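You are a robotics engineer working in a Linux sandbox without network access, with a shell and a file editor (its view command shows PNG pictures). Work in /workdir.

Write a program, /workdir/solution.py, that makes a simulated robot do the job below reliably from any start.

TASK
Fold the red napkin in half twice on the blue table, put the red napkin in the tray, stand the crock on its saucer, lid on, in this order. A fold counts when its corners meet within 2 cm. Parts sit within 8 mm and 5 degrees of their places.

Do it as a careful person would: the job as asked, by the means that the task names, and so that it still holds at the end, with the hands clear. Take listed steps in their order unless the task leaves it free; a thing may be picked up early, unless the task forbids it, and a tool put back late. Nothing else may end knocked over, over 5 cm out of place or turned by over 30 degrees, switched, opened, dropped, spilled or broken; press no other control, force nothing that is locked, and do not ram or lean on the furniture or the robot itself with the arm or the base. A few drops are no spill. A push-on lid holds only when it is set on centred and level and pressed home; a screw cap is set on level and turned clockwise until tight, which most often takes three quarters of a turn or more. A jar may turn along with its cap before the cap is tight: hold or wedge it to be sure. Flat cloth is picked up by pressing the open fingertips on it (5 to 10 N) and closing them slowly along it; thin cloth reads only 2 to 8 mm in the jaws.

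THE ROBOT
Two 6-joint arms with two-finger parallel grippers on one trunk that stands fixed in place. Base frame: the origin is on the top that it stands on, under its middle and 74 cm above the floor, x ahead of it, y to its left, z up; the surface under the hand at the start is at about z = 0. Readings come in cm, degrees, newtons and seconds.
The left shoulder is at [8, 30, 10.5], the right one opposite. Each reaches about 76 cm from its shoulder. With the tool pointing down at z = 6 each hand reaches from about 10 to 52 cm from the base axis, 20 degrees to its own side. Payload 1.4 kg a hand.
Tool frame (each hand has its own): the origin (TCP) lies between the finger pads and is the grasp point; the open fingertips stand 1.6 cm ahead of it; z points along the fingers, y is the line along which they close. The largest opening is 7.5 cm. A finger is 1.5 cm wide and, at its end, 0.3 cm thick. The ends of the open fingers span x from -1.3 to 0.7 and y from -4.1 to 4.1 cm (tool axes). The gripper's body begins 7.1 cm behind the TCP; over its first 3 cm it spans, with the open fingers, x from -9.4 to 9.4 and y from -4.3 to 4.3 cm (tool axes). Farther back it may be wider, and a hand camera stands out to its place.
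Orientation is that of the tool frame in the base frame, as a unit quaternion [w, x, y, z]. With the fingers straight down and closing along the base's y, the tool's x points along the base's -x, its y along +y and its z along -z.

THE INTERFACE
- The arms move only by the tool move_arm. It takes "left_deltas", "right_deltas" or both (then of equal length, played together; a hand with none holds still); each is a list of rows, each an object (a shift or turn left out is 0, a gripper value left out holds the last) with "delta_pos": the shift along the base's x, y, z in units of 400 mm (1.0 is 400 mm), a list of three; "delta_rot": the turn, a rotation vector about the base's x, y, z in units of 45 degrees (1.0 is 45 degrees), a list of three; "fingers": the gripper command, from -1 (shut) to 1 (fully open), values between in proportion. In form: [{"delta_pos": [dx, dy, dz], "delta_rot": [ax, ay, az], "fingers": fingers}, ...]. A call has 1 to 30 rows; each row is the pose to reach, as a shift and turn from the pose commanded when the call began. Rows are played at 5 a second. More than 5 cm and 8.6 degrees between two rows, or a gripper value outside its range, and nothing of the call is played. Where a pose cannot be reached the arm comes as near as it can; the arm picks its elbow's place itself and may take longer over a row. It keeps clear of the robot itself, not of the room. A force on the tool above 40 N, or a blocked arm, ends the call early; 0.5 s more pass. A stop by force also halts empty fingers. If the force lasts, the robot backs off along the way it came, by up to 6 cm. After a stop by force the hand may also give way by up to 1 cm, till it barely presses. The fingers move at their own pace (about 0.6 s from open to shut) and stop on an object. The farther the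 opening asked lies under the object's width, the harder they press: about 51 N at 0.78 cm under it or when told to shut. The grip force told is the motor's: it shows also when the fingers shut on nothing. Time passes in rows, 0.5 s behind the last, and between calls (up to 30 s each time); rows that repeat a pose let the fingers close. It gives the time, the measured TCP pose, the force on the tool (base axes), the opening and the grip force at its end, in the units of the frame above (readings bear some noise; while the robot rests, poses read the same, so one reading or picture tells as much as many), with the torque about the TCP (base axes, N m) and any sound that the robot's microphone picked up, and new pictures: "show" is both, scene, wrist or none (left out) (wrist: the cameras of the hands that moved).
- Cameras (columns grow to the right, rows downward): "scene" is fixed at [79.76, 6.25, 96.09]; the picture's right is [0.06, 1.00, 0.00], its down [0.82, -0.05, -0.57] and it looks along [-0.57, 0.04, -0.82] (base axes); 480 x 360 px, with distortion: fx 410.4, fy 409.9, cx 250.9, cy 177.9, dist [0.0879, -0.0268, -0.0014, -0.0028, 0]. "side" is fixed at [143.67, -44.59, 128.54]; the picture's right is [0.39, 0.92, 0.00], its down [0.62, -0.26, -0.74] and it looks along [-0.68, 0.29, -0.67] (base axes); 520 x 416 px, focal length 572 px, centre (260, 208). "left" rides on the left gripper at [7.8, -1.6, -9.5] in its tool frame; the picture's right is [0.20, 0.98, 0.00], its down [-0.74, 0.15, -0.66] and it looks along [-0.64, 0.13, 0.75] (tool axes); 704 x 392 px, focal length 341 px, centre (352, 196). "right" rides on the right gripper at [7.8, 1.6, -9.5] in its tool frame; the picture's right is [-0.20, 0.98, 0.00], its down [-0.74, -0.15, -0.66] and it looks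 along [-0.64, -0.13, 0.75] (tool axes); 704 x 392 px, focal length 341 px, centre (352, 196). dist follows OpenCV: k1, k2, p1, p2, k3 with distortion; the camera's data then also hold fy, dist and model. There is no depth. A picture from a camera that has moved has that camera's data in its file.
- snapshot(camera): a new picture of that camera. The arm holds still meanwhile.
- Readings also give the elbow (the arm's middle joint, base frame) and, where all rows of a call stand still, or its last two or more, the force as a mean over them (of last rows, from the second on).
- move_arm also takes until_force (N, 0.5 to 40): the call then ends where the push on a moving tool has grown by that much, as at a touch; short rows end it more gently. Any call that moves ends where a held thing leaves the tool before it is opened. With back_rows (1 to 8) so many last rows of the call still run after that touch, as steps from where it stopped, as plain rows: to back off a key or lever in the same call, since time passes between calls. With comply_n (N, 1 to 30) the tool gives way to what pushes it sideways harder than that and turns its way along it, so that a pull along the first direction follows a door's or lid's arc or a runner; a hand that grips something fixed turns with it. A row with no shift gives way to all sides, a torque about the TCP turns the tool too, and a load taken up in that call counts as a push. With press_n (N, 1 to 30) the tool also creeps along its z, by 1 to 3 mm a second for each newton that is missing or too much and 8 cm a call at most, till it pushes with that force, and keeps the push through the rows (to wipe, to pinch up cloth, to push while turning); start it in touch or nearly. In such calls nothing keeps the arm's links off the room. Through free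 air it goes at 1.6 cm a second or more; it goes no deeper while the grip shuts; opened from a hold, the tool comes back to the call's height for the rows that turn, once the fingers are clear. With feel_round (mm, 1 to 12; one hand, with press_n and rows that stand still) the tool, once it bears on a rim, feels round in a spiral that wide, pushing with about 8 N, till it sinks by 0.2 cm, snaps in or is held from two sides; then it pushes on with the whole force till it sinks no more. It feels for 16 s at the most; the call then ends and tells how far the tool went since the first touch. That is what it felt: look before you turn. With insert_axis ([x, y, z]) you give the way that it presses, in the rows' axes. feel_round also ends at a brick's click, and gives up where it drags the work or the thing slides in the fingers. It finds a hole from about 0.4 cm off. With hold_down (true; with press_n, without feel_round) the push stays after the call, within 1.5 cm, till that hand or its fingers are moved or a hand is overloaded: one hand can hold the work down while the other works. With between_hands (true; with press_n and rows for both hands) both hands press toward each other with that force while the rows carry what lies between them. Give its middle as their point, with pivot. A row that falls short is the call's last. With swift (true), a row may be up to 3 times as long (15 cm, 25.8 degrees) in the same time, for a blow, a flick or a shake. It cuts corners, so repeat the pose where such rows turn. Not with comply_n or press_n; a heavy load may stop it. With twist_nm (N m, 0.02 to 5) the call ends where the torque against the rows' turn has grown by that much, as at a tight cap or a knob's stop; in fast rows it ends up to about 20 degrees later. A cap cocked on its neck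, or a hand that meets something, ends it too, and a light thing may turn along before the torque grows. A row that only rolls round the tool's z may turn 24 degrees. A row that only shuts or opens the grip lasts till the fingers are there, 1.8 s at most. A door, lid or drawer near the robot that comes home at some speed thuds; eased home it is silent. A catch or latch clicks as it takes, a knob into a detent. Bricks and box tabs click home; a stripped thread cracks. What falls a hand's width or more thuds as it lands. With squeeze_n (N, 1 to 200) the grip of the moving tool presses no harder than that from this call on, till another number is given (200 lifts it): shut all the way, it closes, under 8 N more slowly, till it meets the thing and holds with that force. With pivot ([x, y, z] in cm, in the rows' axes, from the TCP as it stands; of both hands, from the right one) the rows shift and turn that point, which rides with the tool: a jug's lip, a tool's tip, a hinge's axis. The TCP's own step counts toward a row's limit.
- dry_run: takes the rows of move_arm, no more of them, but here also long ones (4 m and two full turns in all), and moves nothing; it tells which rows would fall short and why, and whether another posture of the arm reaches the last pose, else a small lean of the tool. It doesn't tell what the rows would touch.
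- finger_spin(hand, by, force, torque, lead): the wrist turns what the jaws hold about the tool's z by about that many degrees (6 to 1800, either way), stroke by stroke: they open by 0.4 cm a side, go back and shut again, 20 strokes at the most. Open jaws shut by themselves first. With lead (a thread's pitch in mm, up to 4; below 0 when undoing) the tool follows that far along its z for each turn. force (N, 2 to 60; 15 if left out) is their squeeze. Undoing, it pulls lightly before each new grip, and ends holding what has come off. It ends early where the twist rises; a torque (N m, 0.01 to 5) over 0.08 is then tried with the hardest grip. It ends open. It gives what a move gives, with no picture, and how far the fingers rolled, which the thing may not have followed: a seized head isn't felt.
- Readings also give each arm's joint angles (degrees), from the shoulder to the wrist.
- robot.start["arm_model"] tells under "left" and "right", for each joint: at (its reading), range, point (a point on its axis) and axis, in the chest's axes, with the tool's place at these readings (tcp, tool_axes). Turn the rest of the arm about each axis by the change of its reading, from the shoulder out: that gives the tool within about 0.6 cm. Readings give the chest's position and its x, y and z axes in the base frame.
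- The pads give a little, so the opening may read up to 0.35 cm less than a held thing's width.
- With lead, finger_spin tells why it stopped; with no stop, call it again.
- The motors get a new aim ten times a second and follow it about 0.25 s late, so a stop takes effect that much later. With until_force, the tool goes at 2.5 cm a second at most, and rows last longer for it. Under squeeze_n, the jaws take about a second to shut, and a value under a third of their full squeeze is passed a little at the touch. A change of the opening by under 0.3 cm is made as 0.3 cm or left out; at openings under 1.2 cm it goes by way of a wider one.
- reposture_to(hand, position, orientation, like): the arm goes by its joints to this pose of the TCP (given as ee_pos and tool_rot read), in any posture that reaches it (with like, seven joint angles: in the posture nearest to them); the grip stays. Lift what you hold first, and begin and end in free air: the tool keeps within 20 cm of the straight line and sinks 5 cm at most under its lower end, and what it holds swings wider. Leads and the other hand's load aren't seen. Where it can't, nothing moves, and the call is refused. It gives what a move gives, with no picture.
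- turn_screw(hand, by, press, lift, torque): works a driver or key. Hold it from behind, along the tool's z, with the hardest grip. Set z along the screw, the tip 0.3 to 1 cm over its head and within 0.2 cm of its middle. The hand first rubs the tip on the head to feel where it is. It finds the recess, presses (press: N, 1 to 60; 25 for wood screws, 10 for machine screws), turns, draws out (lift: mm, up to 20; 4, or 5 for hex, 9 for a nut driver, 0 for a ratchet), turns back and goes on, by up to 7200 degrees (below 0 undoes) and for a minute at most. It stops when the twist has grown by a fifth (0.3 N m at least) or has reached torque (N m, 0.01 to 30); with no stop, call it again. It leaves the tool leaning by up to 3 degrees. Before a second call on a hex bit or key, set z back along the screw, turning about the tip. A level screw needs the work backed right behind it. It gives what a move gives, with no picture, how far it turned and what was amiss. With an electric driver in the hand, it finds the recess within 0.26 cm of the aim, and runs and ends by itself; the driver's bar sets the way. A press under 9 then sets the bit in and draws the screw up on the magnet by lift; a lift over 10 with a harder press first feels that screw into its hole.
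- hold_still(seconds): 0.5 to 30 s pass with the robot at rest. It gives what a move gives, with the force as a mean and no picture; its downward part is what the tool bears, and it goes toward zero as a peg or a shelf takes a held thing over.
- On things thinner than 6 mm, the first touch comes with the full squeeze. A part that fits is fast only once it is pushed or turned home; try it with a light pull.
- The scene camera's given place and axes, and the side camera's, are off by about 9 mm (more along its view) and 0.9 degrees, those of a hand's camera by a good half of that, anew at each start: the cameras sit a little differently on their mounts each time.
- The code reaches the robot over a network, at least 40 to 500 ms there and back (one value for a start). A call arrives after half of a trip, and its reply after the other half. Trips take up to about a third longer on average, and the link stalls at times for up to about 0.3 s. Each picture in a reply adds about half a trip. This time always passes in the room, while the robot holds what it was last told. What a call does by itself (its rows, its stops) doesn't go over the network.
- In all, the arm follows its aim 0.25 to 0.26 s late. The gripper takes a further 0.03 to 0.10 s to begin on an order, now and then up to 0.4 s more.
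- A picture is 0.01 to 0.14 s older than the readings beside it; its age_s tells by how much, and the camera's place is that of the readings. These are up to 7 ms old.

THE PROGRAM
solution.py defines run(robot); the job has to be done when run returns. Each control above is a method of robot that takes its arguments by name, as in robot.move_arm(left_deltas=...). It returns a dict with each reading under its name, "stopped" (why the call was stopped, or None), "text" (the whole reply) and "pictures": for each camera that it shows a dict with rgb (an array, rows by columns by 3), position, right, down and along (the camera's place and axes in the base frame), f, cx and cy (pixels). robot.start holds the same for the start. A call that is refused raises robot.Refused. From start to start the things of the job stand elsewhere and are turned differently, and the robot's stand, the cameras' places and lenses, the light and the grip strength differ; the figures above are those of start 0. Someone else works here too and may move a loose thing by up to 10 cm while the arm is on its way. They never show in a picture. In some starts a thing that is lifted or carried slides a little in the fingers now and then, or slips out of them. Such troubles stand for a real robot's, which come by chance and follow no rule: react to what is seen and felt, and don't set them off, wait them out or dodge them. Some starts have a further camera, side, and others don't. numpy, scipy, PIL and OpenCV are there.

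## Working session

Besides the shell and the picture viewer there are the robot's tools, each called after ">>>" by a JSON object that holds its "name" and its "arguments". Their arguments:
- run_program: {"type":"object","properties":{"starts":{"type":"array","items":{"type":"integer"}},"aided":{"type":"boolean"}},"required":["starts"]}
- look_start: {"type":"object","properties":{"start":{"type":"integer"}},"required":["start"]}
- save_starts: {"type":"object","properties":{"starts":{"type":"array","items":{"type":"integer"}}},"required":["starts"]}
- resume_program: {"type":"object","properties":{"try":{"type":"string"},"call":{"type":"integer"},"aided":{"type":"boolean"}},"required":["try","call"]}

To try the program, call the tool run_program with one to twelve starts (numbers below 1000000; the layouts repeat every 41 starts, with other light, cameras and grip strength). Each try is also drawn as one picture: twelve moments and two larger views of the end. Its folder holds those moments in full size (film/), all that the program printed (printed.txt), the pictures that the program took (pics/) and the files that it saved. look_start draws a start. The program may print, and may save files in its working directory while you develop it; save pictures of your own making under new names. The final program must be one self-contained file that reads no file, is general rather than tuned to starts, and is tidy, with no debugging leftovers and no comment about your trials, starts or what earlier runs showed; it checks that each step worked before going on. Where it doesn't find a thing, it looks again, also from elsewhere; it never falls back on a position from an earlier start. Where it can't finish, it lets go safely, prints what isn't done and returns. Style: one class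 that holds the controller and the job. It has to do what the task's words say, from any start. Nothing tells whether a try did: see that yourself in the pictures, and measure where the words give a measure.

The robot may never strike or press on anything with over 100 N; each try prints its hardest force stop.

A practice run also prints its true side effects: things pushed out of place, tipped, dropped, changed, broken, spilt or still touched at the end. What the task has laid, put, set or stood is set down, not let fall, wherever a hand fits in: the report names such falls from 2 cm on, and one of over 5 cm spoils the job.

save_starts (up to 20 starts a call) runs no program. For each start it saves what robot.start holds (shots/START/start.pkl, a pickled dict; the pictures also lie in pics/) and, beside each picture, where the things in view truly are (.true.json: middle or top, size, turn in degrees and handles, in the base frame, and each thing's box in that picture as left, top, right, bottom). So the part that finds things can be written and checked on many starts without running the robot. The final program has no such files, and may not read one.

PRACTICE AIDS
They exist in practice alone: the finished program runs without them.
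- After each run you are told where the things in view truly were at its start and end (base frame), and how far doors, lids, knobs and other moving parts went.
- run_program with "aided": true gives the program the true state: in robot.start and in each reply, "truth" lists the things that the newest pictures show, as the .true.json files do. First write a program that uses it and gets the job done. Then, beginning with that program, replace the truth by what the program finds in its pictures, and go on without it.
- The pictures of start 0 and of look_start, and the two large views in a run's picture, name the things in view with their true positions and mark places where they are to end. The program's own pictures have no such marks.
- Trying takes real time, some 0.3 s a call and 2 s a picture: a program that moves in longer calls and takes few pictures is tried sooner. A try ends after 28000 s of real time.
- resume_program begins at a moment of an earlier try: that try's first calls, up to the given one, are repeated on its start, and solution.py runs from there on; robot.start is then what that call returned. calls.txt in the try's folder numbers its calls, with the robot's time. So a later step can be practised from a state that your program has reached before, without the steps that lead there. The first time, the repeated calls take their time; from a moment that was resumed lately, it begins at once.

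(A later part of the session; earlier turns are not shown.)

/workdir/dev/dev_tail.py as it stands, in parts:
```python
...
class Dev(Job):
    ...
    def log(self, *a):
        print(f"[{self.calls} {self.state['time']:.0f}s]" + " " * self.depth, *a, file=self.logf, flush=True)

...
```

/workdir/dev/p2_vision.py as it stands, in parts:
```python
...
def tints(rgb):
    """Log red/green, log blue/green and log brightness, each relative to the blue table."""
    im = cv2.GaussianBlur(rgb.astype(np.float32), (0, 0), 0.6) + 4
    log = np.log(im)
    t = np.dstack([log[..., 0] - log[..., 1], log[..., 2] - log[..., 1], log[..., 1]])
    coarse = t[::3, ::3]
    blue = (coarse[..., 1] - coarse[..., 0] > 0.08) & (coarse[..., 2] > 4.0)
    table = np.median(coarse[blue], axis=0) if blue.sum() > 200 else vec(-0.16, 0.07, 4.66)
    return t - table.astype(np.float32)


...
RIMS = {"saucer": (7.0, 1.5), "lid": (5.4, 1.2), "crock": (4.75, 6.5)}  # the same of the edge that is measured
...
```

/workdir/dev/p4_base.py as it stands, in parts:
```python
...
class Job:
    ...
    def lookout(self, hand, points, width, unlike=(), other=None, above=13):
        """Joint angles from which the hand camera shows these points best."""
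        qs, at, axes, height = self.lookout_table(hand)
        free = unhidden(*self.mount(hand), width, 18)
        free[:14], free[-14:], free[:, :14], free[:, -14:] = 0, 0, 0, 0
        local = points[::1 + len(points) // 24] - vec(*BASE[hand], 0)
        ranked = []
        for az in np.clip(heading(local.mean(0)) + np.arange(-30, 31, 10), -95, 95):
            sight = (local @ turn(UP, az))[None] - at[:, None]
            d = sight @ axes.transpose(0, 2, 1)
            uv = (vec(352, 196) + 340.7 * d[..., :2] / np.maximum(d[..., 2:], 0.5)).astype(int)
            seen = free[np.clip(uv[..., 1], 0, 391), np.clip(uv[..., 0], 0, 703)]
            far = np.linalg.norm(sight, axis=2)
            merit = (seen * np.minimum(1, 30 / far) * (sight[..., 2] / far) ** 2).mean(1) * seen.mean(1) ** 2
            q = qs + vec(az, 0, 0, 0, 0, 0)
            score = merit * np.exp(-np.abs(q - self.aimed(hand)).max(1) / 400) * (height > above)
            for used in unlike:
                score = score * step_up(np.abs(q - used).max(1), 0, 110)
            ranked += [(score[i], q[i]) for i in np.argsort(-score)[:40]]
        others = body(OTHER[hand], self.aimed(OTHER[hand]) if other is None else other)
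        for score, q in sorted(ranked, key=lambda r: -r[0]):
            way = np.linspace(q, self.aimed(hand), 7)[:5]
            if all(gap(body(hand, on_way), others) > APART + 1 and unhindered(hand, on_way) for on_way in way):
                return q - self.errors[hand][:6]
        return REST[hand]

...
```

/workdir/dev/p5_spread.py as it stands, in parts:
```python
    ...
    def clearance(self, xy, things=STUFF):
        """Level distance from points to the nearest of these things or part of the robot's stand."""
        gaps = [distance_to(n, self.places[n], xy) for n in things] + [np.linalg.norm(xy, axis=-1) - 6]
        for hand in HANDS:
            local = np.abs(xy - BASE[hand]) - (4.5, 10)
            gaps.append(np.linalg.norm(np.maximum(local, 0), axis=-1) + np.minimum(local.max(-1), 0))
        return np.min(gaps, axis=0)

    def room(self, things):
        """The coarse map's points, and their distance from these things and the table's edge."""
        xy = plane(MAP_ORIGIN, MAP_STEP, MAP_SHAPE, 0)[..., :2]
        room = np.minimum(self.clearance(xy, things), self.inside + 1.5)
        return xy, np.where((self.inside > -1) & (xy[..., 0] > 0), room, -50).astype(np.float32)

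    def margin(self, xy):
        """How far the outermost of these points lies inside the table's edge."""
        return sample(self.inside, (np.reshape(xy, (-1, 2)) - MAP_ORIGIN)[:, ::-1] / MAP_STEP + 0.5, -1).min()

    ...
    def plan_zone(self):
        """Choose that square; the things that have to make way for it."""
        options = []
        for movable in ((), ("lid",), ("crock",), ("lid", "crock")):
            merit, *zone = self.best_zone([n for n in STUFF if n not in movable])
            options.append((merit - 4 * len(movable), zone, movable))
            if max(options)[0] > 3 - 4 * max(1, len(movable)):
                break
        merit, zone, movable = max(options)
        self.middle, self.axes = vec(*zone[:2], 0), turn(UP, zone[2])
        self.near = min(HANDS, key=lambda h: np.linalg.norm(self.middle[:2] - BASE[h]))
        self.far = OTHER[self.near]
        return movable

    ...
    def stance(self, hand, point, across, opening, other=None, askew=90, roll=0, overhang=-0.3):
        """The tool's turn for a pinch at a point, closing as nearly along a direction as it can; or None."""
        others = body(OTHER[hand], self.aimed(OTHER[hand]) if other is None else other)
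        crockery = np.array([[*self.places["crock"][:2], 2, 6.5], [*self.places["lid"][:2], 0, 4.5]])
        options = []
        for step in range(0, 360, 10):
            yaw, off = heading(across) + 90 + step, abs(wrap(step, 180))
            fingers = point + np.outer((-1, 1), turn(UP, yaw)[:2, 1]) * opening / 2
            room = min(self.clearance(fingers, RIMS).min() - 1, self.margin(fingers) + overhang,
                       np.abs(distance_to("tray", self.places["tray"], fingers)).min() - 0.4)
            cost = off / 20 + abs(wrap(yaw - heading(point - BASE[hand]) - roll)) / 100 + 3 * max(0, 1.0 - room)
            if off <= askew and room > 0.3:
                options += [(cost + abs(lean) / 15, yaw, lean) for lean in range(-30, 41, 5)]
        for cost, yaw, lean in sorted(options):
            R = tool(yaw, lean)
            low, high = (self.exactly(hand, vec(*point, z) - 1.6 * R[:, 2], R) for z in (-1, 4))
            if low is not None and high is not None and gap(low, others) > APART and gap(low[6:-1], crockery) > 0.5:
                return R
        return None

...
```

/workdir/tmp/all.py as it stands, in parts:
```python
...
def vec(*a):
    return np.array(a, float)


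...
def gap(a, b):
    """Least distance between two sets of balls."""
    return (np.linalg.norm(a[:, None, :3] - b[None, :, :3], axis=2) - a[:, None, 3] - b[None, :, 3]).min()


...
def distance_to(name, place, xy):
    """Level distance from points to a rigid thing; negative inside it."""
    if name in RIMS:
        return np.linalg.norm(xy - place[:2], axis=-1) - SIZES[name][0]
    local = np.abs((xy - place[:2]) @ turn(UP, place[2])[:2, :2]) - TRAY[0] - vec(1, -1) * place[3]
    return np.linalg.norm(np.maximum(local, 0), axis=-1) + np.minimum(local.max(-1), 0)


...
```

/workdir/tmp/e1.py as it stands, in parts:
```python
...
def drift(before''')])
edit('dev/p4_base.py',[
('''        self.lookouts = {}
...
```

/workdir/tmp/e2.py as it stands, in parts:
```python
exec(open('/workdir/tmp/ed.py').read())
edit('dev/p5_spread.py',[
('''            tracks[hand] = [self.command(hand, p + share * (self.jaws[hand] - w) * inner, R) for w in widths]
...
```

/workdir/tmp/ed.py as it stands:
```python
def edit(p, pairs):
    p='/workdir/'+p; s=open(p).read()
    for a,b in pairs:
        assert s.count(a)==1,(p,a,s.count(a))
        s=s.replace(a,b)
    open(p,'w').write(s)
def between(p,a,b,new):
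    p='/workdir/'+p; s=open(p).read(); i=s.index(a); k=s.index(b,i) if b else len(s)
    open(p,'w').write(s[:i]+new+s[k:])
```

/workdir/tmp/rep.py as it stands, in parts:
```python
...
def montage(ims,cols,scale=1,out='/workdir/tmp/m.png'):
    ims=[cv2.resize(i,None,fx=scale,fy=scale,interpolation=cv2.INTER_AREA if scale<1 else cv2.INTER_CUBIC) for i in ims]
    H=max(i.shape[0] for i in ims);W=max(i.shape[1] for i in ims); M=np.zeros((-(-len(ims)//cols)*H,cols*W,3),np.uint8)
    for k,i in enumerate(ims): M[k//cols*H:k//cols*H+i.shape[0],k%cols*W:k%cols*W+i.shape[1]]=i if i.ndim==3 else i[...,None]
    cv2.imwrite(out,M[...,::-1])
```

View /workdir/runs/021_start540/film.png

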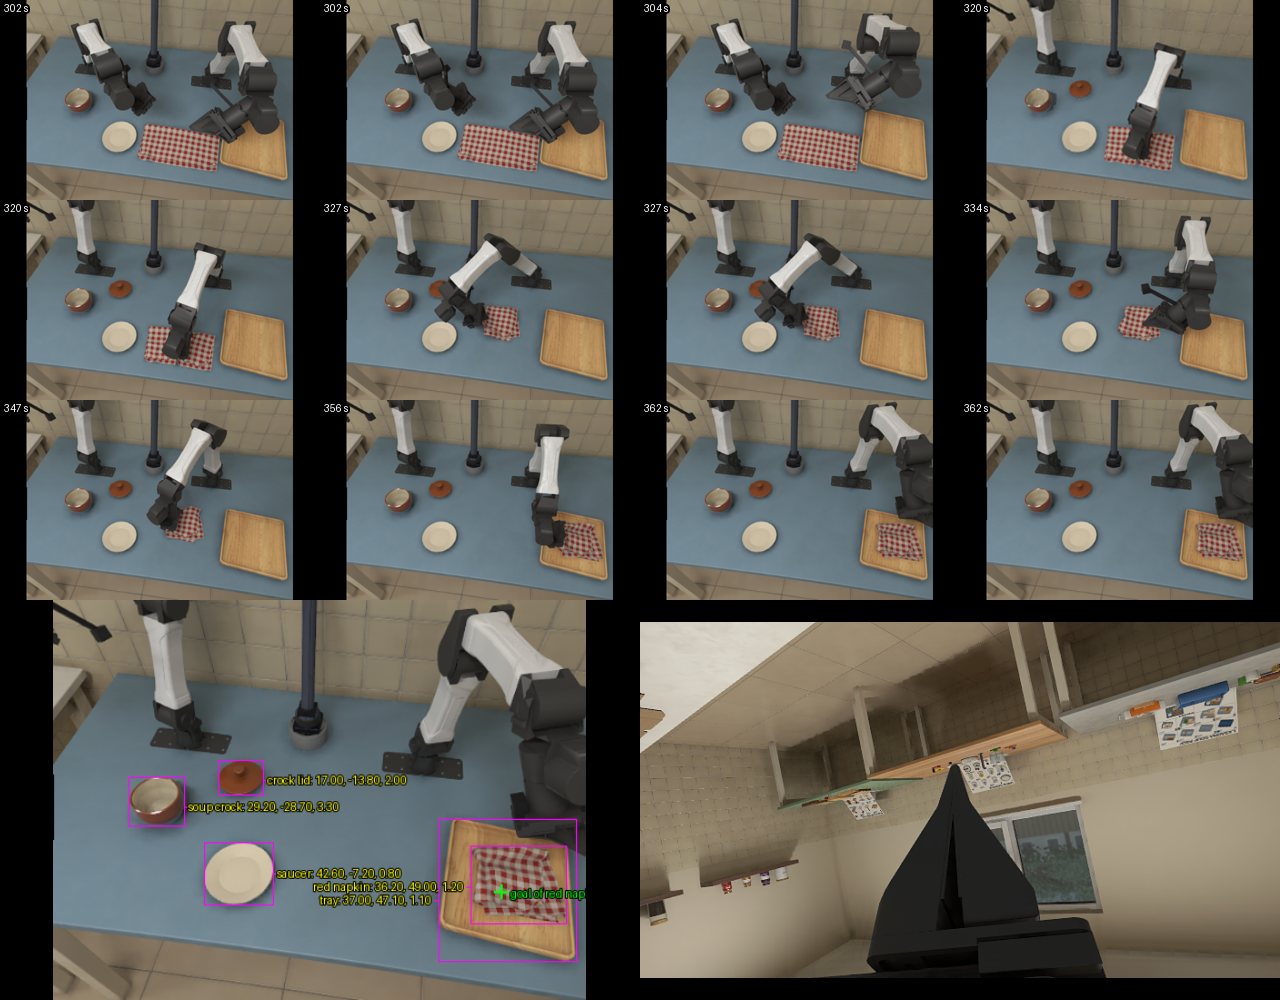

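```bash
cd /workdir; rm -f tmp/m.png; python3 - <<'E'
from PIL import Image
import glob
fs=['262_left','271_left','280_left','290_left','299_left']
ims=[Image.open(f'runs/021_start540/pics/{f}.png') for f in fs]
sc=[Image.open(f'runs/021_start540/pics/{f}.png') for f in ('272_scene','275_scene','291_scene','294_scene')]
W=Image.new('RGB',(1408,392*3))
for i,im in enumerate(ims): W.paste(im,((i%2)*704,(i//2)*392))
for i,im in enumerate(sc[1::2]): W.paste(im.crop((180,120,480,330)).resize((350,245)),(704+i*352,784))
W.save('tmp/m.png')
E
```

```text
(no output)
```

View /workdir/tmp/m.png

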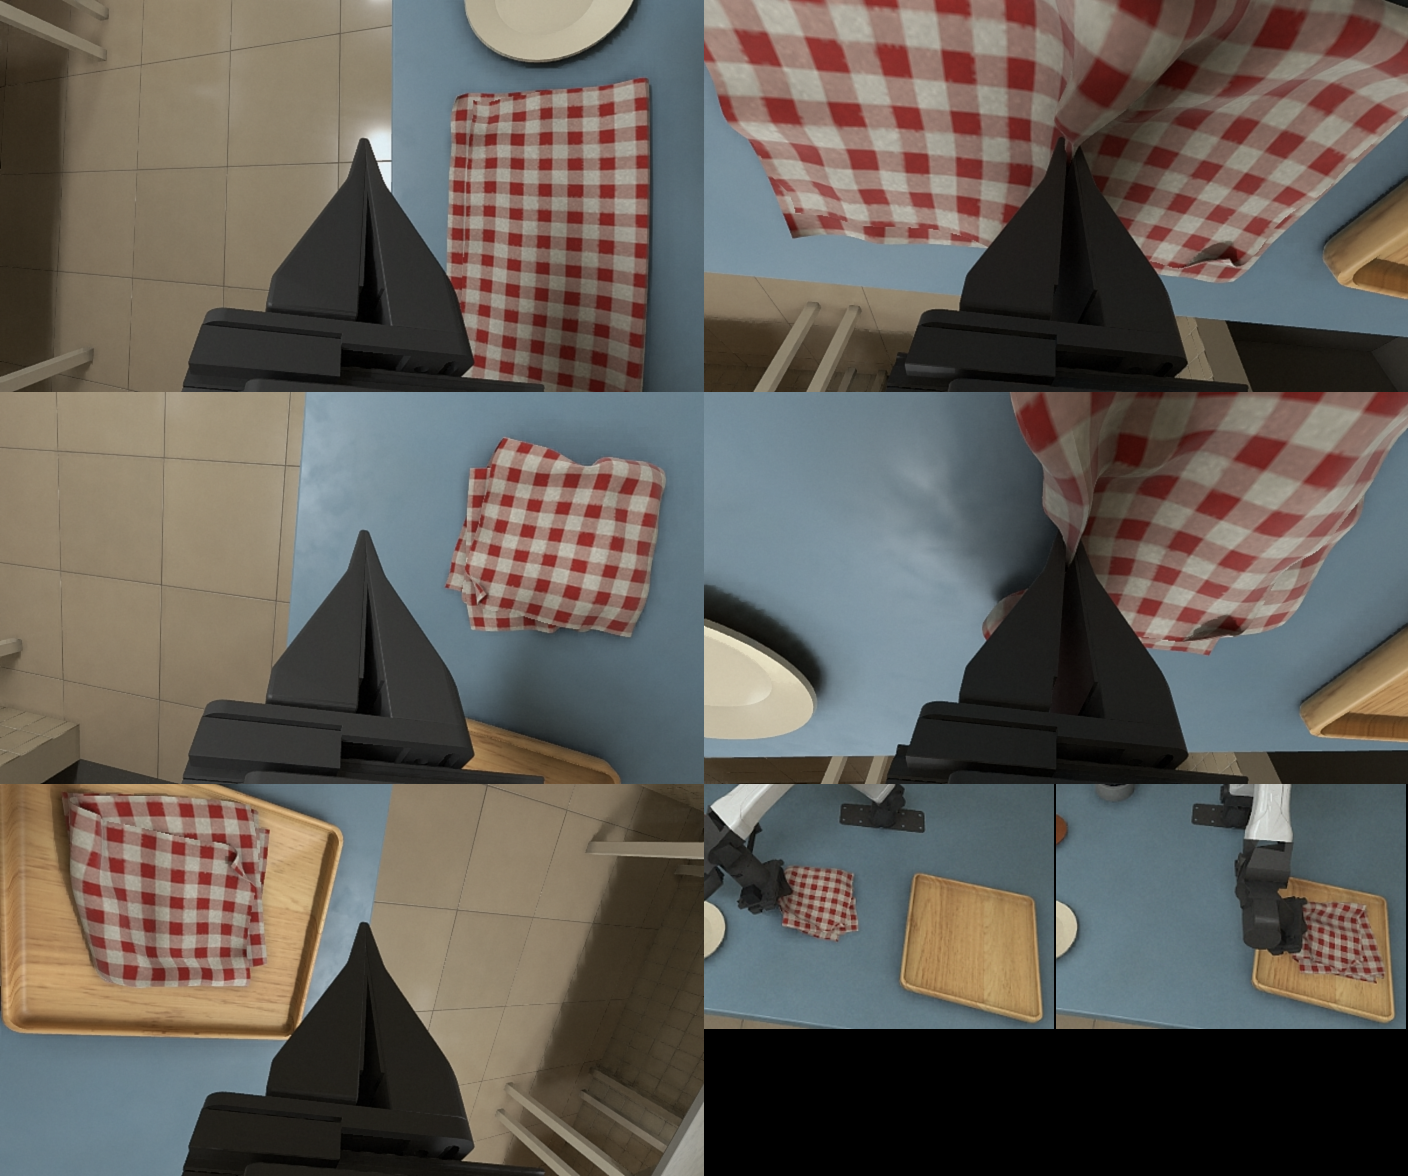

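```bash
cd /workdir; cat dev_bak018/p6_fold.py; cat dev/x12.py; cat tmp/rep.py | head -60
```

```text
    # ------------------------------------------------------------ folding

    OPENING, ROUTE, HEIGHT = 4.0, None, 2.3

    def drawn(self, before, ends):
        """Where two corners have got to since a picture of the scene; None if they are not seen."""
        after = self.look("scene")
        found = [drift(before, after, p) for p in ends]
        fit, shift = max(found, key=lambda f: f[0])
        return None if fit < 0.8 else ends + [s if f > 0.8 and np.linalg.norm(s - shift) < 1.9 else shift for f, s in found]

    def carry_over(self, spots, before, starts, ends, short):
        """Carry the side between the corners starts, pinched at these spots, over to that between the ends.

        The ends lay there in the picture before. Each spot is let go above its mirror image, or so much short of it.
        """
        def goals(now):
            offsets = [square_to(starts, way) @ (spots[h][:2] - starts[k]) for k, h in enumerate(hands)]
            return {h: now[k] + (offsets[k] * (1, -1) - (0, short)) @ square_to(now, way) for k, h in enumerate(hands)}

        def poses(hand, goal, stops):
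            """The tool's x turns over with the cloth, but is kept from standing steeply."""
            start, x = spots[hand][:2], first[hand]
            half, level = np.linalg.norm(goal - start) / 2, np.sign(x @ axis) * abs(x[:2] @ way) ** 3 * axis
            return [(vec(*(start + s * (goal - start)), max(z * half, self.HEIGHT)),
                     aligned(turn(axis, slope) @ x + math.sin(math.radians(slope)) * level, turn(axis, 30 * s) @ -UP))
                    for s, z, slope in stops]
        hands = [h for h in HANDS if h in spots]
        way = square_to(starts + ends, ends.mean(0) - starts.mean(0))[1]
        axis = np.cross(UP, vec(*way, 0))
        first = {h: unit(self.pose(h)[1][:, 0] * (1, 1, 0)) for h in hands}
        now = self.drawn(before, ends)
        if now is None:
            raise Unfinished("the napkin has left its place")
        self.carry({h: poses(h, goal, ((0.2, 0.45, 60), (0.5, 0.9, 90))) for h, goal in goals(now).items()}, step=2.2)
        later = self.drawn(before, ends)
        now = now if later is None else later
        ways = {h: poses(h, goal, ((0.75, 0.52, 120), (0.9, 0.25, 155), (1, 0, 180))) for h, goal in goals(now).items()}
        self.carry(ways, step=2.2)
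        turns = {h: self.true(h, self.aimed(h))[1] for h in hands}
        self.settle({h: (ways[h][-1][0] - 1.6 * R[:, 2], R) for h, R in turns.items()}, tries=2)
        self.release(hands)
        return now

    def release(self, hands):
        self.let_go(hands, 3.0)

    def folded(self, middle, ahead, length, height):
        """The outline and the corners of the folded napkin."""
        shape = self.map_napkin(HANDS, ring(middle, 0.4 * length + 4, height), sharp=6.0)
        return shape, corners(shape, ahead)

    def check(self, shape, box, length):
        if np.abs(sides(box) - (SIDE / 2, length, SIDE / 2, length)).max() > 1.3 or ragged(shape.rim, box) > 1.0:
            raise Unfinished("the napkin's corners do not meet")

    def fold_once(self, box, grips):
        """Carry the near corners of the flat napkin over to the far ones; its corners then."""
        way = unit(box[0] + box[3] - box[1] - box[2])
        middle = box.mean(0) + SIDE / 4 * way
        self.rest(*HANDS)
        before = self.look("scene")
        self.carry_over(self.take_side(grips), before, box[list(NEAR)], box[list(FAR)], 0.3 * self.HEIGHT)
        self.loose = box[FAR[HANDS.index(self.near)]]
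        shape, box = self.folded(middle, way, SIDE, 0.6)
        self.check(shape, box, SIDE)
        return box

    def second_folds(self, box, shifts):
        """Ways to fold the doubled napkin after shifting it, best first: shift, hand, grip, and the corners of both ends."""
        def strain(hand, point):
            return max(0, abs(np.linalg.norm(point - BASE[hand]) - 33) - 9)
        options, taker = [], self.nearer_hand("tray")
        for n, shift in enumerate(shifts):
            edge = border(box + shift)
            passing = min(self.clearance(border(box + s * shift)).min() for s in (0.25, 0.5, 0.75, 1))
            if not shift.any() or passing > min(0.5, self.clearance(border(box)).min() - 1) and self.margin(edge) > 0:
                cost = 3 * max(0, 3.5 - self.clearance(edge).min()) + 0.1 * np.linalg.norm(shift) + 2 * shift.any()
                for ks in ([0, 1, 3, 2], [3, 2, 0, 1]):
                    start, end = (box[ks] + shift).reshape(2, 2, 2)
                    cramped = max(0, 3 - min(self.clearance(end[0]), self.margin(end[0])))
                    onward = strain(taker, end[0]) + 0.2 * np.linalg.norm(end[0] - self.places["tray"][:2]) + 3 * cramped
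                    options += [(cost + strain(h, start.mean(0)) + strain(h, end.mean(0)) + onward, n, h, ks) for h in HANDS]
        for _, n, hand, ks in sorted(options)[:60]:
            start, end = (box[ks] + shifts[n]).reshape(2, 2, 2)
            way, rested = square_to(start, end[0] - start[0])[1], REST[OTHER[hand]]
            grip = self.edge_grip(hand, start.mean(0), way, 6.0, 2, other=rested, askew=10)
            if grip and self.stance(hand, end.mean(0) - 4 * way, way, 3.0, rested, askew=10) is not None:
                yield shifts[n], hand, grip, start, end

    def shove(self, box, shift):
        """Slide the folded napkin over the table with the fingertips; by how much."""
        point, across = box.mean(0) + 2.5 * unit(shift), unit(box[0] - box[3])
        for hand in sorted(HANDS, key=lambda h: np.linalg.norm(point - BASE[h])):
            R = self.stance(hand, point, across, 7.5, REST[OTHER[hand]], askew=30)
            if R is not None:
                self.rest(OTHER[hand])
                depth = self.press({hand: Grip(point, R, across)}, 7.5)[hand]
                self.nudge({hand: vec(*shift, 0)}, step=1.2)
                self.nudge({hand: (7 + depth) * UP})
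                self.loose = self.loose + shift
                return shift
        return 0 * shift

    def fold_again(self, box):
        """Carry one end of the doubled napkin over to the other; the corners then, the open one first."""
        axes = square_to(box[[0, 3]], box[0] - box[1])
        shifts = [vec(aside, -ahead) @ axes for ahead in range(0, 17, 2) for aside in range(-8, 9, 2)]
        shift = next(self.second_folds(box, shifts), [np.zeros(2)])[0]
        if shift.any():
            box = self.folded(box.mean(0) + self.shove(box, shift), axes[1], SIDE, 0.6)[1]
        self.smooth(box, FAR)
        box = self.folded(box.mean(0), box[0] - box[1], SIDE, 0.6)[1]
        _, hand, grip, start, end = next(self.second_folds(box, [np.zeros(2)]), [None] * 5)
        if hand is None:
            raise Unfinished("the doubled napkin is out of reach")
        self.rest(*HANDS)
        before = self.look("scene")
        spots = self.pinch({hand: grip}, 6.0, within=0.15)
        if self.width(hand) <= 0.11:
            raise Unfinished("the doubled napkin could not be pinched")
        end = self.carry_over(spots, before, start, end, 0.0)
        return self.tidied(end.mean(0) - SIDE / 4 * grip.way, end[0], 1.0)

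    def quartered(self, middle, corner, height):
        """The outline and the corners of the twice folded napkin, the open one first."""
        shape, box = self.folded(middle, corner - middle, SIDE / 2, height)
        box = np.roll(box, -np.linalg.norm(box - corner, axis=1).argmin(), 0)
        self.loose = box[0]
        return shape, box

    def tidied(self, middle, corner, height):
        """Stroke the open corner of the twice folded napkin flat and check the folds; its corners."""
        self.smooth(self.quartered(middle, corner, height)[1], [0])
        shape, box = self.quartered(middle, corner, height)
        self.check(shape, box, SIDE / 2)
        return box

    def to_tray(self, box):
        """Take the folded napkin by its four corners together and lay it in the middle of the tray."""
        hand = min(HANDS, key=lambda h: max(np.linalg.norm(p[:2] - BASE[h]) for p in (box[0], self.places["tray"])))
        for _ in range(3):
            grip = self.edge_grip(hand, box[0], diagonal(box, 0), 6.0, 3, other=REST[OTHER[hand]], askew=20)
            if grip:
                break
            shift = self.shove(box, 5 * unit(self.middle[:2] - box[0]))
            box = self.quartered(box.mean(0) + shift, box[0] + shift, 1.0)[1]
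        else:
            raise Unfinished("the folded napkin is out of reach")
        self.rest(OTHER[hand])
        self.locate("tray", hand)
        tray = self.places["tray"]
        middle, out = vec(*tray[:2], self.level(tray)), vec(*-grip.way, 0)
        spot = self.pinch({hand: grip}, 6.0)[hand] * (1, 1, 0)
        if self.width(hand) <= 0.11:
            raise Unfinished("the folded napkin could not be pinched")
        R, passed = self.pose(hand)[1], np.linspace(box.mean(0), tray[:2], 20)
        hang = self.ROUTE == "hang" or self.clearance(passed, RIMS).min() < 8 or unit(middle - spot) @ out < -0.2
        ways = [turn(UP, tray[2] + 45 + 90 * k)[:, 0] for k in range(4)]
        upright = lambda way: tool(heading(R[:, 1]) - 90 + heading(way) - heading(out))
        rolled = lambda way: abs(joints(hand, middle + 7 * way + 3 * UP, upright(way))[5])
        way = max(ways, key=lambda w: w @ (out + (not hang) * unit(middle - spot)) - max(0, rolled(w) - 105) / 20)
        end, slanted = middle + 6.6 * way, turn(np.cross(UP, way), 30) @ upright(way)
        if hang:
            top = end - 18 * way
            self.carry({hand: [(spot - 5 * out + 14 * UP, R), (spot - 5 * out + 28 * UP, R)]}, step=3.0)
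            self.carry({hand: [(top + 28 * UP, upright(way)), (top + 19 * UP, upright(way))]}, step=3.0, rest=3)
            self.carry({hand: [(end + s * (top - end) + (2.7 + 15.3 * s ** 1.15) * UP, slanted) for s in (0.75, 0.5, 0.25, 0)]}, step=2.2)
        else:
            via = end - min(16, 0.5 * np.linalg.norm(end - spot)) * way
            self.carry({hand: [(spot + 3 * out + 7.5 * UP, R), (via + 7 * UP, slanted),
                               (end - 6 * way + 5 * UP, slanted), (end + 2.7 * UP, slanted)]}, step=2.2)
        self.release([hand])
        box = self.tidied(middle[:2], (middle + 11 * way)[:2], 1.6)
        if distance_to("tray", tray, box).max() > -0.6:
            raise Unfinished("the napkin did not get into the tray")
        return box


def own(j):
    return np.array(j.truth["red napkin"]["own_corners"])


def meet(j):
    C = own(j)
    D = np.linalg.norm(C[:, None] - C[None], axis=2)
    return round(float(min(max(D[0, 1], D[2, 3]), max(D[1, 2], D[3, 0]))), 1), round(float(D.max()), 1)


def experiment(j):
    k = int(os.getcwd().split("start")[-1]) // 41
    mapper, over, release, folded, pinch = j.map_napkin, j.carry_over, j.release, j.folded, j.pinch

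    def ev(tag, **kw):
        pickle.dump(("ev", j.calls, tag, dict(kw, C=own(j), t=j.state["time"])), j.trace)
        j.trace.flush()

    def closeups(points):
        for p in points:
            used = []
            hand = min(HANDS, key=lambda h: np.linalg.norm(p - BASE[h]))
            for _ in range(2):
                used.append(j.lookout(hand, ring(p, 4, 0.6), 0.0, used))
                j.visit({hand: used[-1]}, 0.0)
        ev("close", points=points)

    def check(shape, box, length):
        if length < 20:
            closeups(box[:1])
        try:
            Job.check(j, shape, box, length)
            j.log("NEAT yes", meet(j))
        except Unfinished:
            j.log("NEAT no", meet(j))

    def spy_map(*a, **kw):
        if j.state["time"] > LIMIT + 170 * j.folding:
            raise TimeoutError()
        return mapper(*a, **kw)

    def spy_over(spots, before, starts, ends, short):
        ev("over", spots=spots, starts=starts, ends=ends, short=short, w={h: j.width(h) for h in spots}, variant=(j.OPENING, j.HEIGHT), before=before["call"])
        now = over(spots, before, starts, ends, short)
        ev("now", now=now)
        return now

    def spy_release(hands):
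        ev("release", tips={h: j.tip(h) for h in hands}, z={h: j.pose(h)[1][:, 2] for h in hands})
        release(hands)

    def spy_folded(*a):
        r = folded(*a)
        ev("lies", box=r[1], length=a[2])
        j.log("LIES", meet(j))
        return r
    j.check, j.map_napkin, j.carry_over, j.release, j.folded, j.folding = check, spy_map, spy_over, spy_release, spy_folded, False
    j.prepare()
    while j.state["time"] < LIMIT:
        try:
            j.folding = False
            j.OPENING, j.HEIGHT, j.ROUTE = (4.0, 5.2)[k % 2], (2.3, 3.2)[k // 2 % 2], (None, "hang")[k % 3 == 0]
            box, grips = j.spread()
            j.folding = True
            j.log("variant", j.OPENING, j.HEIGHT, j.ROUTE)
            k += 7
            ev("flat", box=box)
            box = j.fold_once(box, grips)
            j.log("FOLD1", meet(j))
            if meet(j)[0] > 6:
                continue
            j.HEIGHT += 0.3
            box = j.fold_again(box)
            j.log("FOLD2", meet(j))
            if meet(j)[1] > 7:
                continue
            ev("tray", route=j.ROUTE)
            box = j.to_tray(box)
            j.log("TRAY", meet(j), j.truth["red napkin"]["centre"], j.truth["tray"]["centre"])
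        except TimeoutError:
            break
        except Exception as e:
            j.log(repr(e) if isinstance(e, Unfinished) else traceback.format_exc()[-500:])
            j.put_down()
    j.put_down()


LIMIT = 560
import json,glob,pickle,sys,os
open('/workdir/tmp/all.py','w').write(''.join(open(_f).read() for _f in sorted(glob.glob('/workdir/dev/p[0-9]*.py')))); exec(compile(open('/workdir/tmp/all.py').read(),'/workdir/tmp/all.py','exec'))
np.set_printoptions(precision=2,suppress=True,linewidth=200)
NAMES = {"saucer": "saucer", "lid": "crock lid", "crock": "soup crock", "tray": "tray", "napkin": "red napkin"}
def things(s):
    T={}
    for f in glob.glob(f'/workdir/shots/{s}/pics/*.true.json') or glob.glob(f'/workdir/shots/{s%41}/pics/*.true.json'):
        for t in json.load(open(f))['things']: T[t['name']]=t
    return T
class FakeRobot:
    def __init__(s,start): s.start=start
def trace(run):
    out=[]
    with open(f'/workdir/runs/{run}/trace.pkl','rb') as f:
        while True:
            try: out.append(pickle.load(f))
            except Exception: return out
def replay(run,calls=None,fresh=False):
    """job, views as they were (or with zero errors when fresh)"""
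    tr=[t for t in trace(run) if t[0]=='view']; j=Job(FakeRobot(tr[0][4])); V=[]
    files={n:iter(sorted(glob.glob(f'/workdir/runs/{run}/pics/*_{n}.png'),key=lambda f:int(f.split('/')[-1].split('_')[0]))) for n in ('left','right','scene','side')}
    for _,call,name,pic,state,errors,places,truth in tr:
        f=next(files[name])
        if calls is not None and call not in calls: continue
        j.state=state
        if not fresh: j.errors=errors; j.places=places
        v=j.view(name,dict(pic,rgb=cv2.imread(f)[...,::-1].copy())); v['call']=call; v['truth']=truth; v['places']=places; V.append(v)
    return j,V
def montage(ims,cols,scale=1,out='/workdir/tmp/m.png'):
    ims=[cv2.resize(i,None,fx=scale,fy=scale,interpolation=cv2.INTER_AREA if scale<1 else cv2.INTER_CUBIC) for i in ims]
    H=max(i.shape[0] for i in ims);W=max(i.shape[1] for i in ims); M=np.zeros((-(-len(ims)//cols)*H,cols*W,3),np.uint8)
    for k,i in enumerate(ims): M[k//cols*H:k//cols*H+i.shape[0],k%cols*W:k%cols*W+i.shape[1]]=i if i.ndim==3 else i[...,None]
    cv2.imwrite(out,M[...,::-1])
```

```bash
cd /workdir; python3 - <<'E'
exec(open('tmp/ed.py').read())
edit('dev/p5_spread.py',[
('''        crockery = np.array([[*self.places["crock"][:2], 2, 6.5], [*self.places["lid"][:2], 0, 4.5]])
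        options = []
''','''        options = []
'''),
('''            room = min(self.clearance(fingers, RIMS).min() - 1, self.margin(fingers) + overhang,
                       np.abs(distance_to("tray", self.places["tray"], fingers)).min() - 0.4)
''','''            rim = distance_to("tray", self.places["tray"], fingers)
            room = min(self.clearance(fingers, RIMS).min() - 1, self.margin(fingers) + overhang, max(rim.min() - 0.9, -rim.max() - 1.8))
'''),
('gap(low[6:-1], crockery) > 0.5:','gap(low[6:-1], self.crockery()) > 0.5:'),
('''    def room(self, things):''','''    def crockery(self):
        """The crock and the lid as balls."""
        return np.array([[*self.places["crock"][:2], 2, 6.5], [*self.places["lid"][:2], 0, 4.5]])

    def room(self, things):'''),
])
edit('dev/p4_base.py',[
('ranked += [(score[i], q[i]) for i in np.argsort(-score)[:40]]','order = np.argsort(-score)\n            ranked += [(score[i], q[i]) for i in np.r_[order[:40], order[40:600:8]]]'),
])
edit('dev/p2_vision.py',[
('''    coarse = t[::3, ::3]
    blue = (coarse[..., 1] - coarse[..., 0] > 0.08) & (coarse[..., 2] > 4.0)
    table = np.median(coarse[blue], axis=0) if blue.sum() > 200 else vec(-0.16, 0.07, 4.66)
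''','''    lit = t[::3, ::3][t[::3, ::3, 2] > 4.0]
    blue = lit[lit[:, 1] - lit[:, 0] > 0.08]
    if len(blue) < 0.1 * len(lit):
        blue = lit[lit[:, 1] - lit[:, 0] > -0.08]
    table = np.median(blue, axis=0) if len(blue) > 200 else vec(-0.16, 0.07, 4.66)
''')])
E
python3 - <<'E'
exec(open('/workdir/tmp/rep.py').read())
import collections
# distribution of blueness per camera over runs
for run in sorted(glob.glob('/workdir/runs/018_*')):
    out=[]
    for cam in ('left','right','scene'):
        fs=sorted(glob.glob(f'{run}/pics/*_{cam}.png'))[:9]; S=[]
        for f in fs:
            im=cv2.GaussianBlur(cv2.imread(f)[...,::-1].astype(np.float32),(0,0),0.6)+4; l=np.log(im)[::3,::3]; s=(l[...,2]-l[...,0])[l[...,1]>4]
            h,e=np.histogram(s,np.arange(-0.15,0.8,0.02)); S.append(e[h.argmax()]+0.01)
        out.append(f"{cam} {np.round(S,2).tolist()}")
    print(run[-3:],*out)
E
```

```text
202 left [0.1, 0.16, 0.18, 0.16, 0.14, 0.16, 0.16, 0.16, 0.18] right [0.2, 0.24, -0.1, 0.26, 0.18, 0.24, 0.26, 0.24, 0.26] scene [0.22, 0.24, 0.24, 0.24, 0.24, 0.24, 0.24, 0.24, 0.24]
206 left [0.18, 0.2, 0.18, 0.2, 0.18, 0.2, 0.22, 0.2, 0.2] right [0.22, 0.26, 0.24, 0.24, 0.22, 0.22, 0.24, 0.26, 0.22] scene [0.26, 0.26, 0.26, 0.26, 0.26, 0.26, 0.26, 0.24, 0.26]
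293 left [0.16, 0.18, 0.18, 0.14, 0.18, 0.2, 0.18, 0.18, 0.16] right [0.18, 0.2, -0.12, 0.2, 0.16, -0.02, 0.18, 0.2, 0.2] scene [0.22, 0.22, 0.22, 0.22, 0.22, 0.22, 0.22, 0.22, 0.22]
345 left [0.2, 0.22, 0.22, 0.2, 0.22, 0.2, 0.18, 0.22, 0.22] right [-0.1, 0.22, -0.12, 0.16, 0.24, -0.06, 0.22, 0.22, 0.18] scene [0.22, 0.22, 0.22, 0.22, 0.22, 0.22, 0.22, 0.22, 0.22]
372 left [0.18, 0.22, 0.2, 0.18, 0.2, 0.16, 0.22, 0.22, 0.18] right [0.2, 0.22, 0.2, 0.16, 0.22, 0.22, 0.22, 0.22, 0.2] scene [0.24, 0.24, 0.24, 0.24, 0.24, 0.24, 0.24, 0.24, 0.24]
439 left [0.26, 0.26, 0.24, 0.26, 0.26, 0.26, 0.24, 0.26, 0.26] right [0.26, 0.3, -0.06, 0.3, 0.26, -0.0, 0.28, 0.28, -0.0] scene [0.3, 0.28, 0.3, 0.3, 0.28, 0.28, 0.3, 0.28, 0.28]
470 left [0.18, 0.2, 0.24, 0.2, 0.2, 0.18, 0.24, 0.22, 0.16] right [0.14, 0.14, 0.18, 0.1, -0.12, 0.14, 0.14, 0.12, 0.12] scene [0.2, 0.2, 0.18, 0.2, 0.2, 0.2, 0.2, 0.2, 0.2]
494 left [0.26, 0.32, 0.3, 0.24, 0.32, 0.3, 0.3, 0.32, 0.28] right [0.2, 0.24, 0.22, 0.24, -0.0, 0.24, -0.0, 0.24, 0.22] scene [0.26, 0.26, 0.26, 0.26, 0.26, 0.24, 0.26, 0.24, 0.24]
540 left [0.2, 0.26, 0.24, 0.24, 0.28, 0.26, 0.26, 0.26, 0.24] right [0.26, 0.3, 0.28, 0.3, -0.02, 0.3, -0.02, 0.3, 0.28] scene [0.26, 0.26, 0.26, 0.26, 0.26, 0.26, 0.26, 0.26, 0.26]
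586 left [-0.14, -0.08, -0.1, -0.1, -0.08, -0.1, -0.1] right [0.26, 0.28, 0.26, 0.28, -0.06, 0.26, -0.06, -0.06, -0.06] scene [0.22, 0.22, 0.24, 0.22, 0.24, 0.22, 0.24, 0.24]
660 left [0.18, 0.24, 0.22, 0.22, 0.22, 0.22, 0.22, 0.24, 0.22] right [0.18, 0.22, 0.2, 0.2, -0.12, 0.22, 0.22, 0.14, 0.22] scene [0.24, 0.24, 0.24, 0.24, 0.24, 0.24, 0.24, 0.22, 0.24]
702 left [0.2, 0.22, 0.22, 0.2, 0.24, 0.22, 0.22, 0.22, 0.22] right [0.32, 0.34, -0.0, 0.34, 0.34, 0.34, 0.34, 0.28, 0.34] scene [0.26, 0.26, 0.26, 0.26, 0.26, 0.26, 0.26, 0.26, 0.26]
```

```bash
cd /workdir; python3 - <<'E'
exec(open('/workdir/tmp/rep.py').read())
R={c:[] for c in ('left','right','scene','side')}
fs=glob.glob('/workdir/shots/*/pics/*.png')
for f in fs:
    cam=f.split('_')[-1][:-4]
    if cam not in R: continue
    im=cv2.GaussianBlur(cv2.imread(f)[...,::-1].astype(np.float32),(0,0),0.6)+4; l=np.log(im)[::3,::3]; s=(l[...,2]-l[...,0])[l[...,1]>4]
    b=s[s>np.percentile(s,95)-0.15]; R[cam].append((round(float(np.median(b)),2),round(len(b)/len(s),2),f.split('/')[3]))
for c,v in R.items():
    v.sort(); print(c,len(v),v[:5],v[-3:],'min share',sorted(v,key=lambda x:x[1])[:3])
montage([cv2.imread(f)[...,::-1] for f in sorted(glob.glob('/workdir/runs/018_start586/pics/*_left.png'))[:4]],2,0.6)
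E
```

```text
left 60 [(0.08, 0.39, '15'), (0.13, 0.36, '3'), (0.14, 0.34, '18'), (0.14, 0.39, '31'), (0.15, 0.34, '36')] [(0.28, 0.38, '43'), (0.28, 0.57, '87'), (0.3, 0.68, '17')] min share [(0.21, 0.33, '103'), (0.21, 0.33, '62'), (0.24, 0.33, '27')]
right 60 [(-0.31, 0.45, '143'), (-0.26, 0.27, '20'), (-0.15, 0.41, '61'), (-0.08, 0.18, '102'), (0.05, 0.61, '69')] [(0.26, 0.61, '34'), (0.28, 0.51, '27'), (0.33, 0.54, '5')] min share [(-0.08, 0.18, '102'), (-0.26, 0.27, '20'), (0.22, 0.3, '14')]
scene 60 [(0.11, 0.45, '0'), (0.14, 0.31, '22'), (0.15, 0.26, '18'), (0.15, 0.44, '35'), (0.16, 0.41, '19')] [(0.29, 0.38, '1'), (0.33, 0.31, '32'), (0.37, 0.39, '36')] min share [(0.22, 0.19, '37'), (0.19, 0.21, '27'), (0.22, 0.23, '23')]
side 60 [(0.1, 0.25, '143'), (0.14, 0.43, '18'), (0.15, 0.3, '62'), (0.16, 0.32, '8'), (0.16, 0.34, '50')] [(0.3, 0.37, '29'), (0.33, 0.2, '46'), (0.39, 0.27, '43')] min share [(0.28, 0.13, '5'), (0.28, 0.13, '61'), (0.33, 0.2, '46')]
```

View /workdir/tmp/m.png

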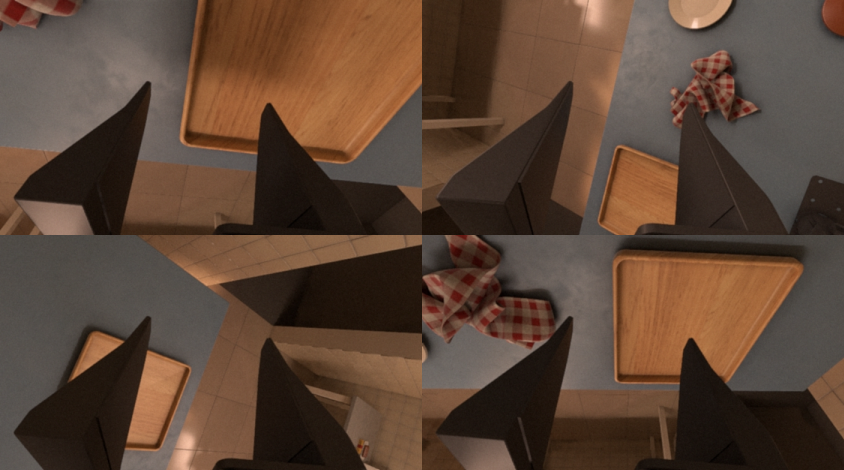

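```bash
cd /workdir; python3 - <<'E'
exec(open('/workdir/tmp/rep.py').read())
for run in sorted(glob.glob('/workdir/runs/018_*'))+sorted(glob.glob('/workdir/runs/017_*'))[:6]:
    out=[]
    for cam in ('left','right'):
        fs=sorted(glob.glob(f'{run}/pics/*_{cam}.png'))[:24:2]; S=[];N=[];L=[]
        for f in fs:
            im=cv2.GaussianBlur(cv2.imread(f)[...,::-1].astype(np.float32),(0,0),0.6)+4; l=np.log(im)[::3,::3]; s=(l[...,2]-l[...,0])[l[...,1]>4]
            b=s>np.percentile(s,95)-0.15; S.append(np.median(s[b])); L.append(np.median(l[...,1][l[...,1]>4][b]))
            g=np.log(im[372:,260:440]); N.append(np.median(g[...,2]-g[...,0]))
        out.append(f"{cam} table {np.round(np.percentile(S,[0,50,100]),2)} L {np.round(np.percentile(L,[0,100]),2)} finger {np.round(np.percentile(N,[0,50,100]),2)}")
    print(run[-3:],*out)
E
```

```text
202 left table [-0.29 -0.08  0.16] L [4.66 4.93] finger [-0.45 -0.2  -0.11] right table [-0.11  0.22  0.25] L [4.37 4.96] finger [-0.35 -0.09  0.24]
206 left table [0.16 0.18 0.21] L [4.61 4.8 ] finger [-0.3  -0.17 -0.07] right table [-0.22  0.23  0.24] L [4.57 4.94] finger [-0.36 -0.12  0.24]
293 left table [0.15 0.16 0.18] L [4.89 5.02] finger [-0.3  -0.14 -0.04] right table [0.16 0.18 0.21] L [4.58 5.06] finger [-0.27 -0.15 -0.06]
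345 left table [0.18 0.2  0.23] L [4.7  4.94] finger [-0.51 -0.15  0.05] right table [-0.12  0.2   0.23] L [4.71 5.22] finger [-0.38 -0.14  0.19]
372 left table [0.17 0.19 0.22] L [4.58 4.93] finger [-0.53 -0.15 -0.07] right table [0.19 0.2  0.22] L [4.7  4.99] finger [-0.56 -0.17  0.22]
439 left table [0.22 0.24 0.27] L [4.54 4.92] finger [-0.3  -0.13 -0.02] right table [-0.05  0.27  0.29] L [4.62 5.15] finger [-0.22 -0.04  0.12]
470 left table [0.15 0.19 0.24] L [4.53 4.97] finger [-0.26 -0.14 -0.03] right table [-0.11  0.14  0.16] L [4.58 4.89] finger [-0.32 -0.2  -0.08]
494 left table [-0.19  0.29  0.31] L [4.72 4.99] finger [-0.39 -0.05  0.32] right table [-0.03  0.22  0.24] L [4.64 5.13] finger [-0.52 -0.2  -0.03]
540 left table [0.2  0.24 0.27] L [4.48 5.01] finger [-0.24 -0.18 -0.01] right table [-0.02  0.27  0.3 ] L [4.56 4.99] finger [-0.16 -0.08  0.04]
586 left table [-0.14 -0.11 -0.09] L [4.43 4.63] finger [-0.73 -0.57 -0.09] right table [-0.12 -0.04  0.25] L [4.63 4.93] finger [-0.49 -0.26 -0.05]
660 left table [0.18 0.22 0.23] L [4.57 4.86] finger [-0.39 -0.16 -0.09] right table [-0.11  0.2   0.21] L [4.55 4.89] finger [-0.28 -0.13 -0.07]
702 left table [0.17 0.2  0.23] L [4.72 5.02] finger [-0.53 -0.21 -0.06] right table [0.29 0.32 0.35] L [4.53 4.94] finger [-0.14 -0.01  0.1 ]
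492 left table [0.29 0.31 0.33] L [4.34 4.71] finger [-0.38 -0.08  0.33] right table [-0.03  0.29  0.3 ] L [4.65 4.96] finger [-0.36 -0.09  0.03]
535 left table [0.16 0.18 0.19] L [4.54 4.77] finger [-0.35 -0.31 -0.1 ] right table [-0.1   0.19  0.22] L [4.6  4.93] finger [-0.3  -0.2  -0.04]
577 left table [0.18 0.24 0.26] L [4.55 5.04] finger [-0.46 -0.11 -0.04] right table [0.22 0.23 0.25] L [4.75 5.05] finger [-0.46 -0.11 -0.02]
624 left table [-0.21  0.26  0.28] L [4.63 4.95] finger [-0.23 -0.11 -0.03] right table [-0.09  0.21  0.23] L [4.77 5.01] finger [-0.32 -0.23 -0.06]
657 left table [0.17 0.19 0.22] L [4.61 4.88] finger [-0.34 -0.17 -0.04] right table [-0.23  0.21  0.23] L [4.62 4.94] finger [-0.28 -0.13  0.04]
708 left table [-0.19  0.28  0.31] L [4.71 5.01] finger [-0.38 -0.09  0.09] right table [0.3  0.33 0.34] L [4.76 4.98] finger [-0.22  0.04  0.27]
```

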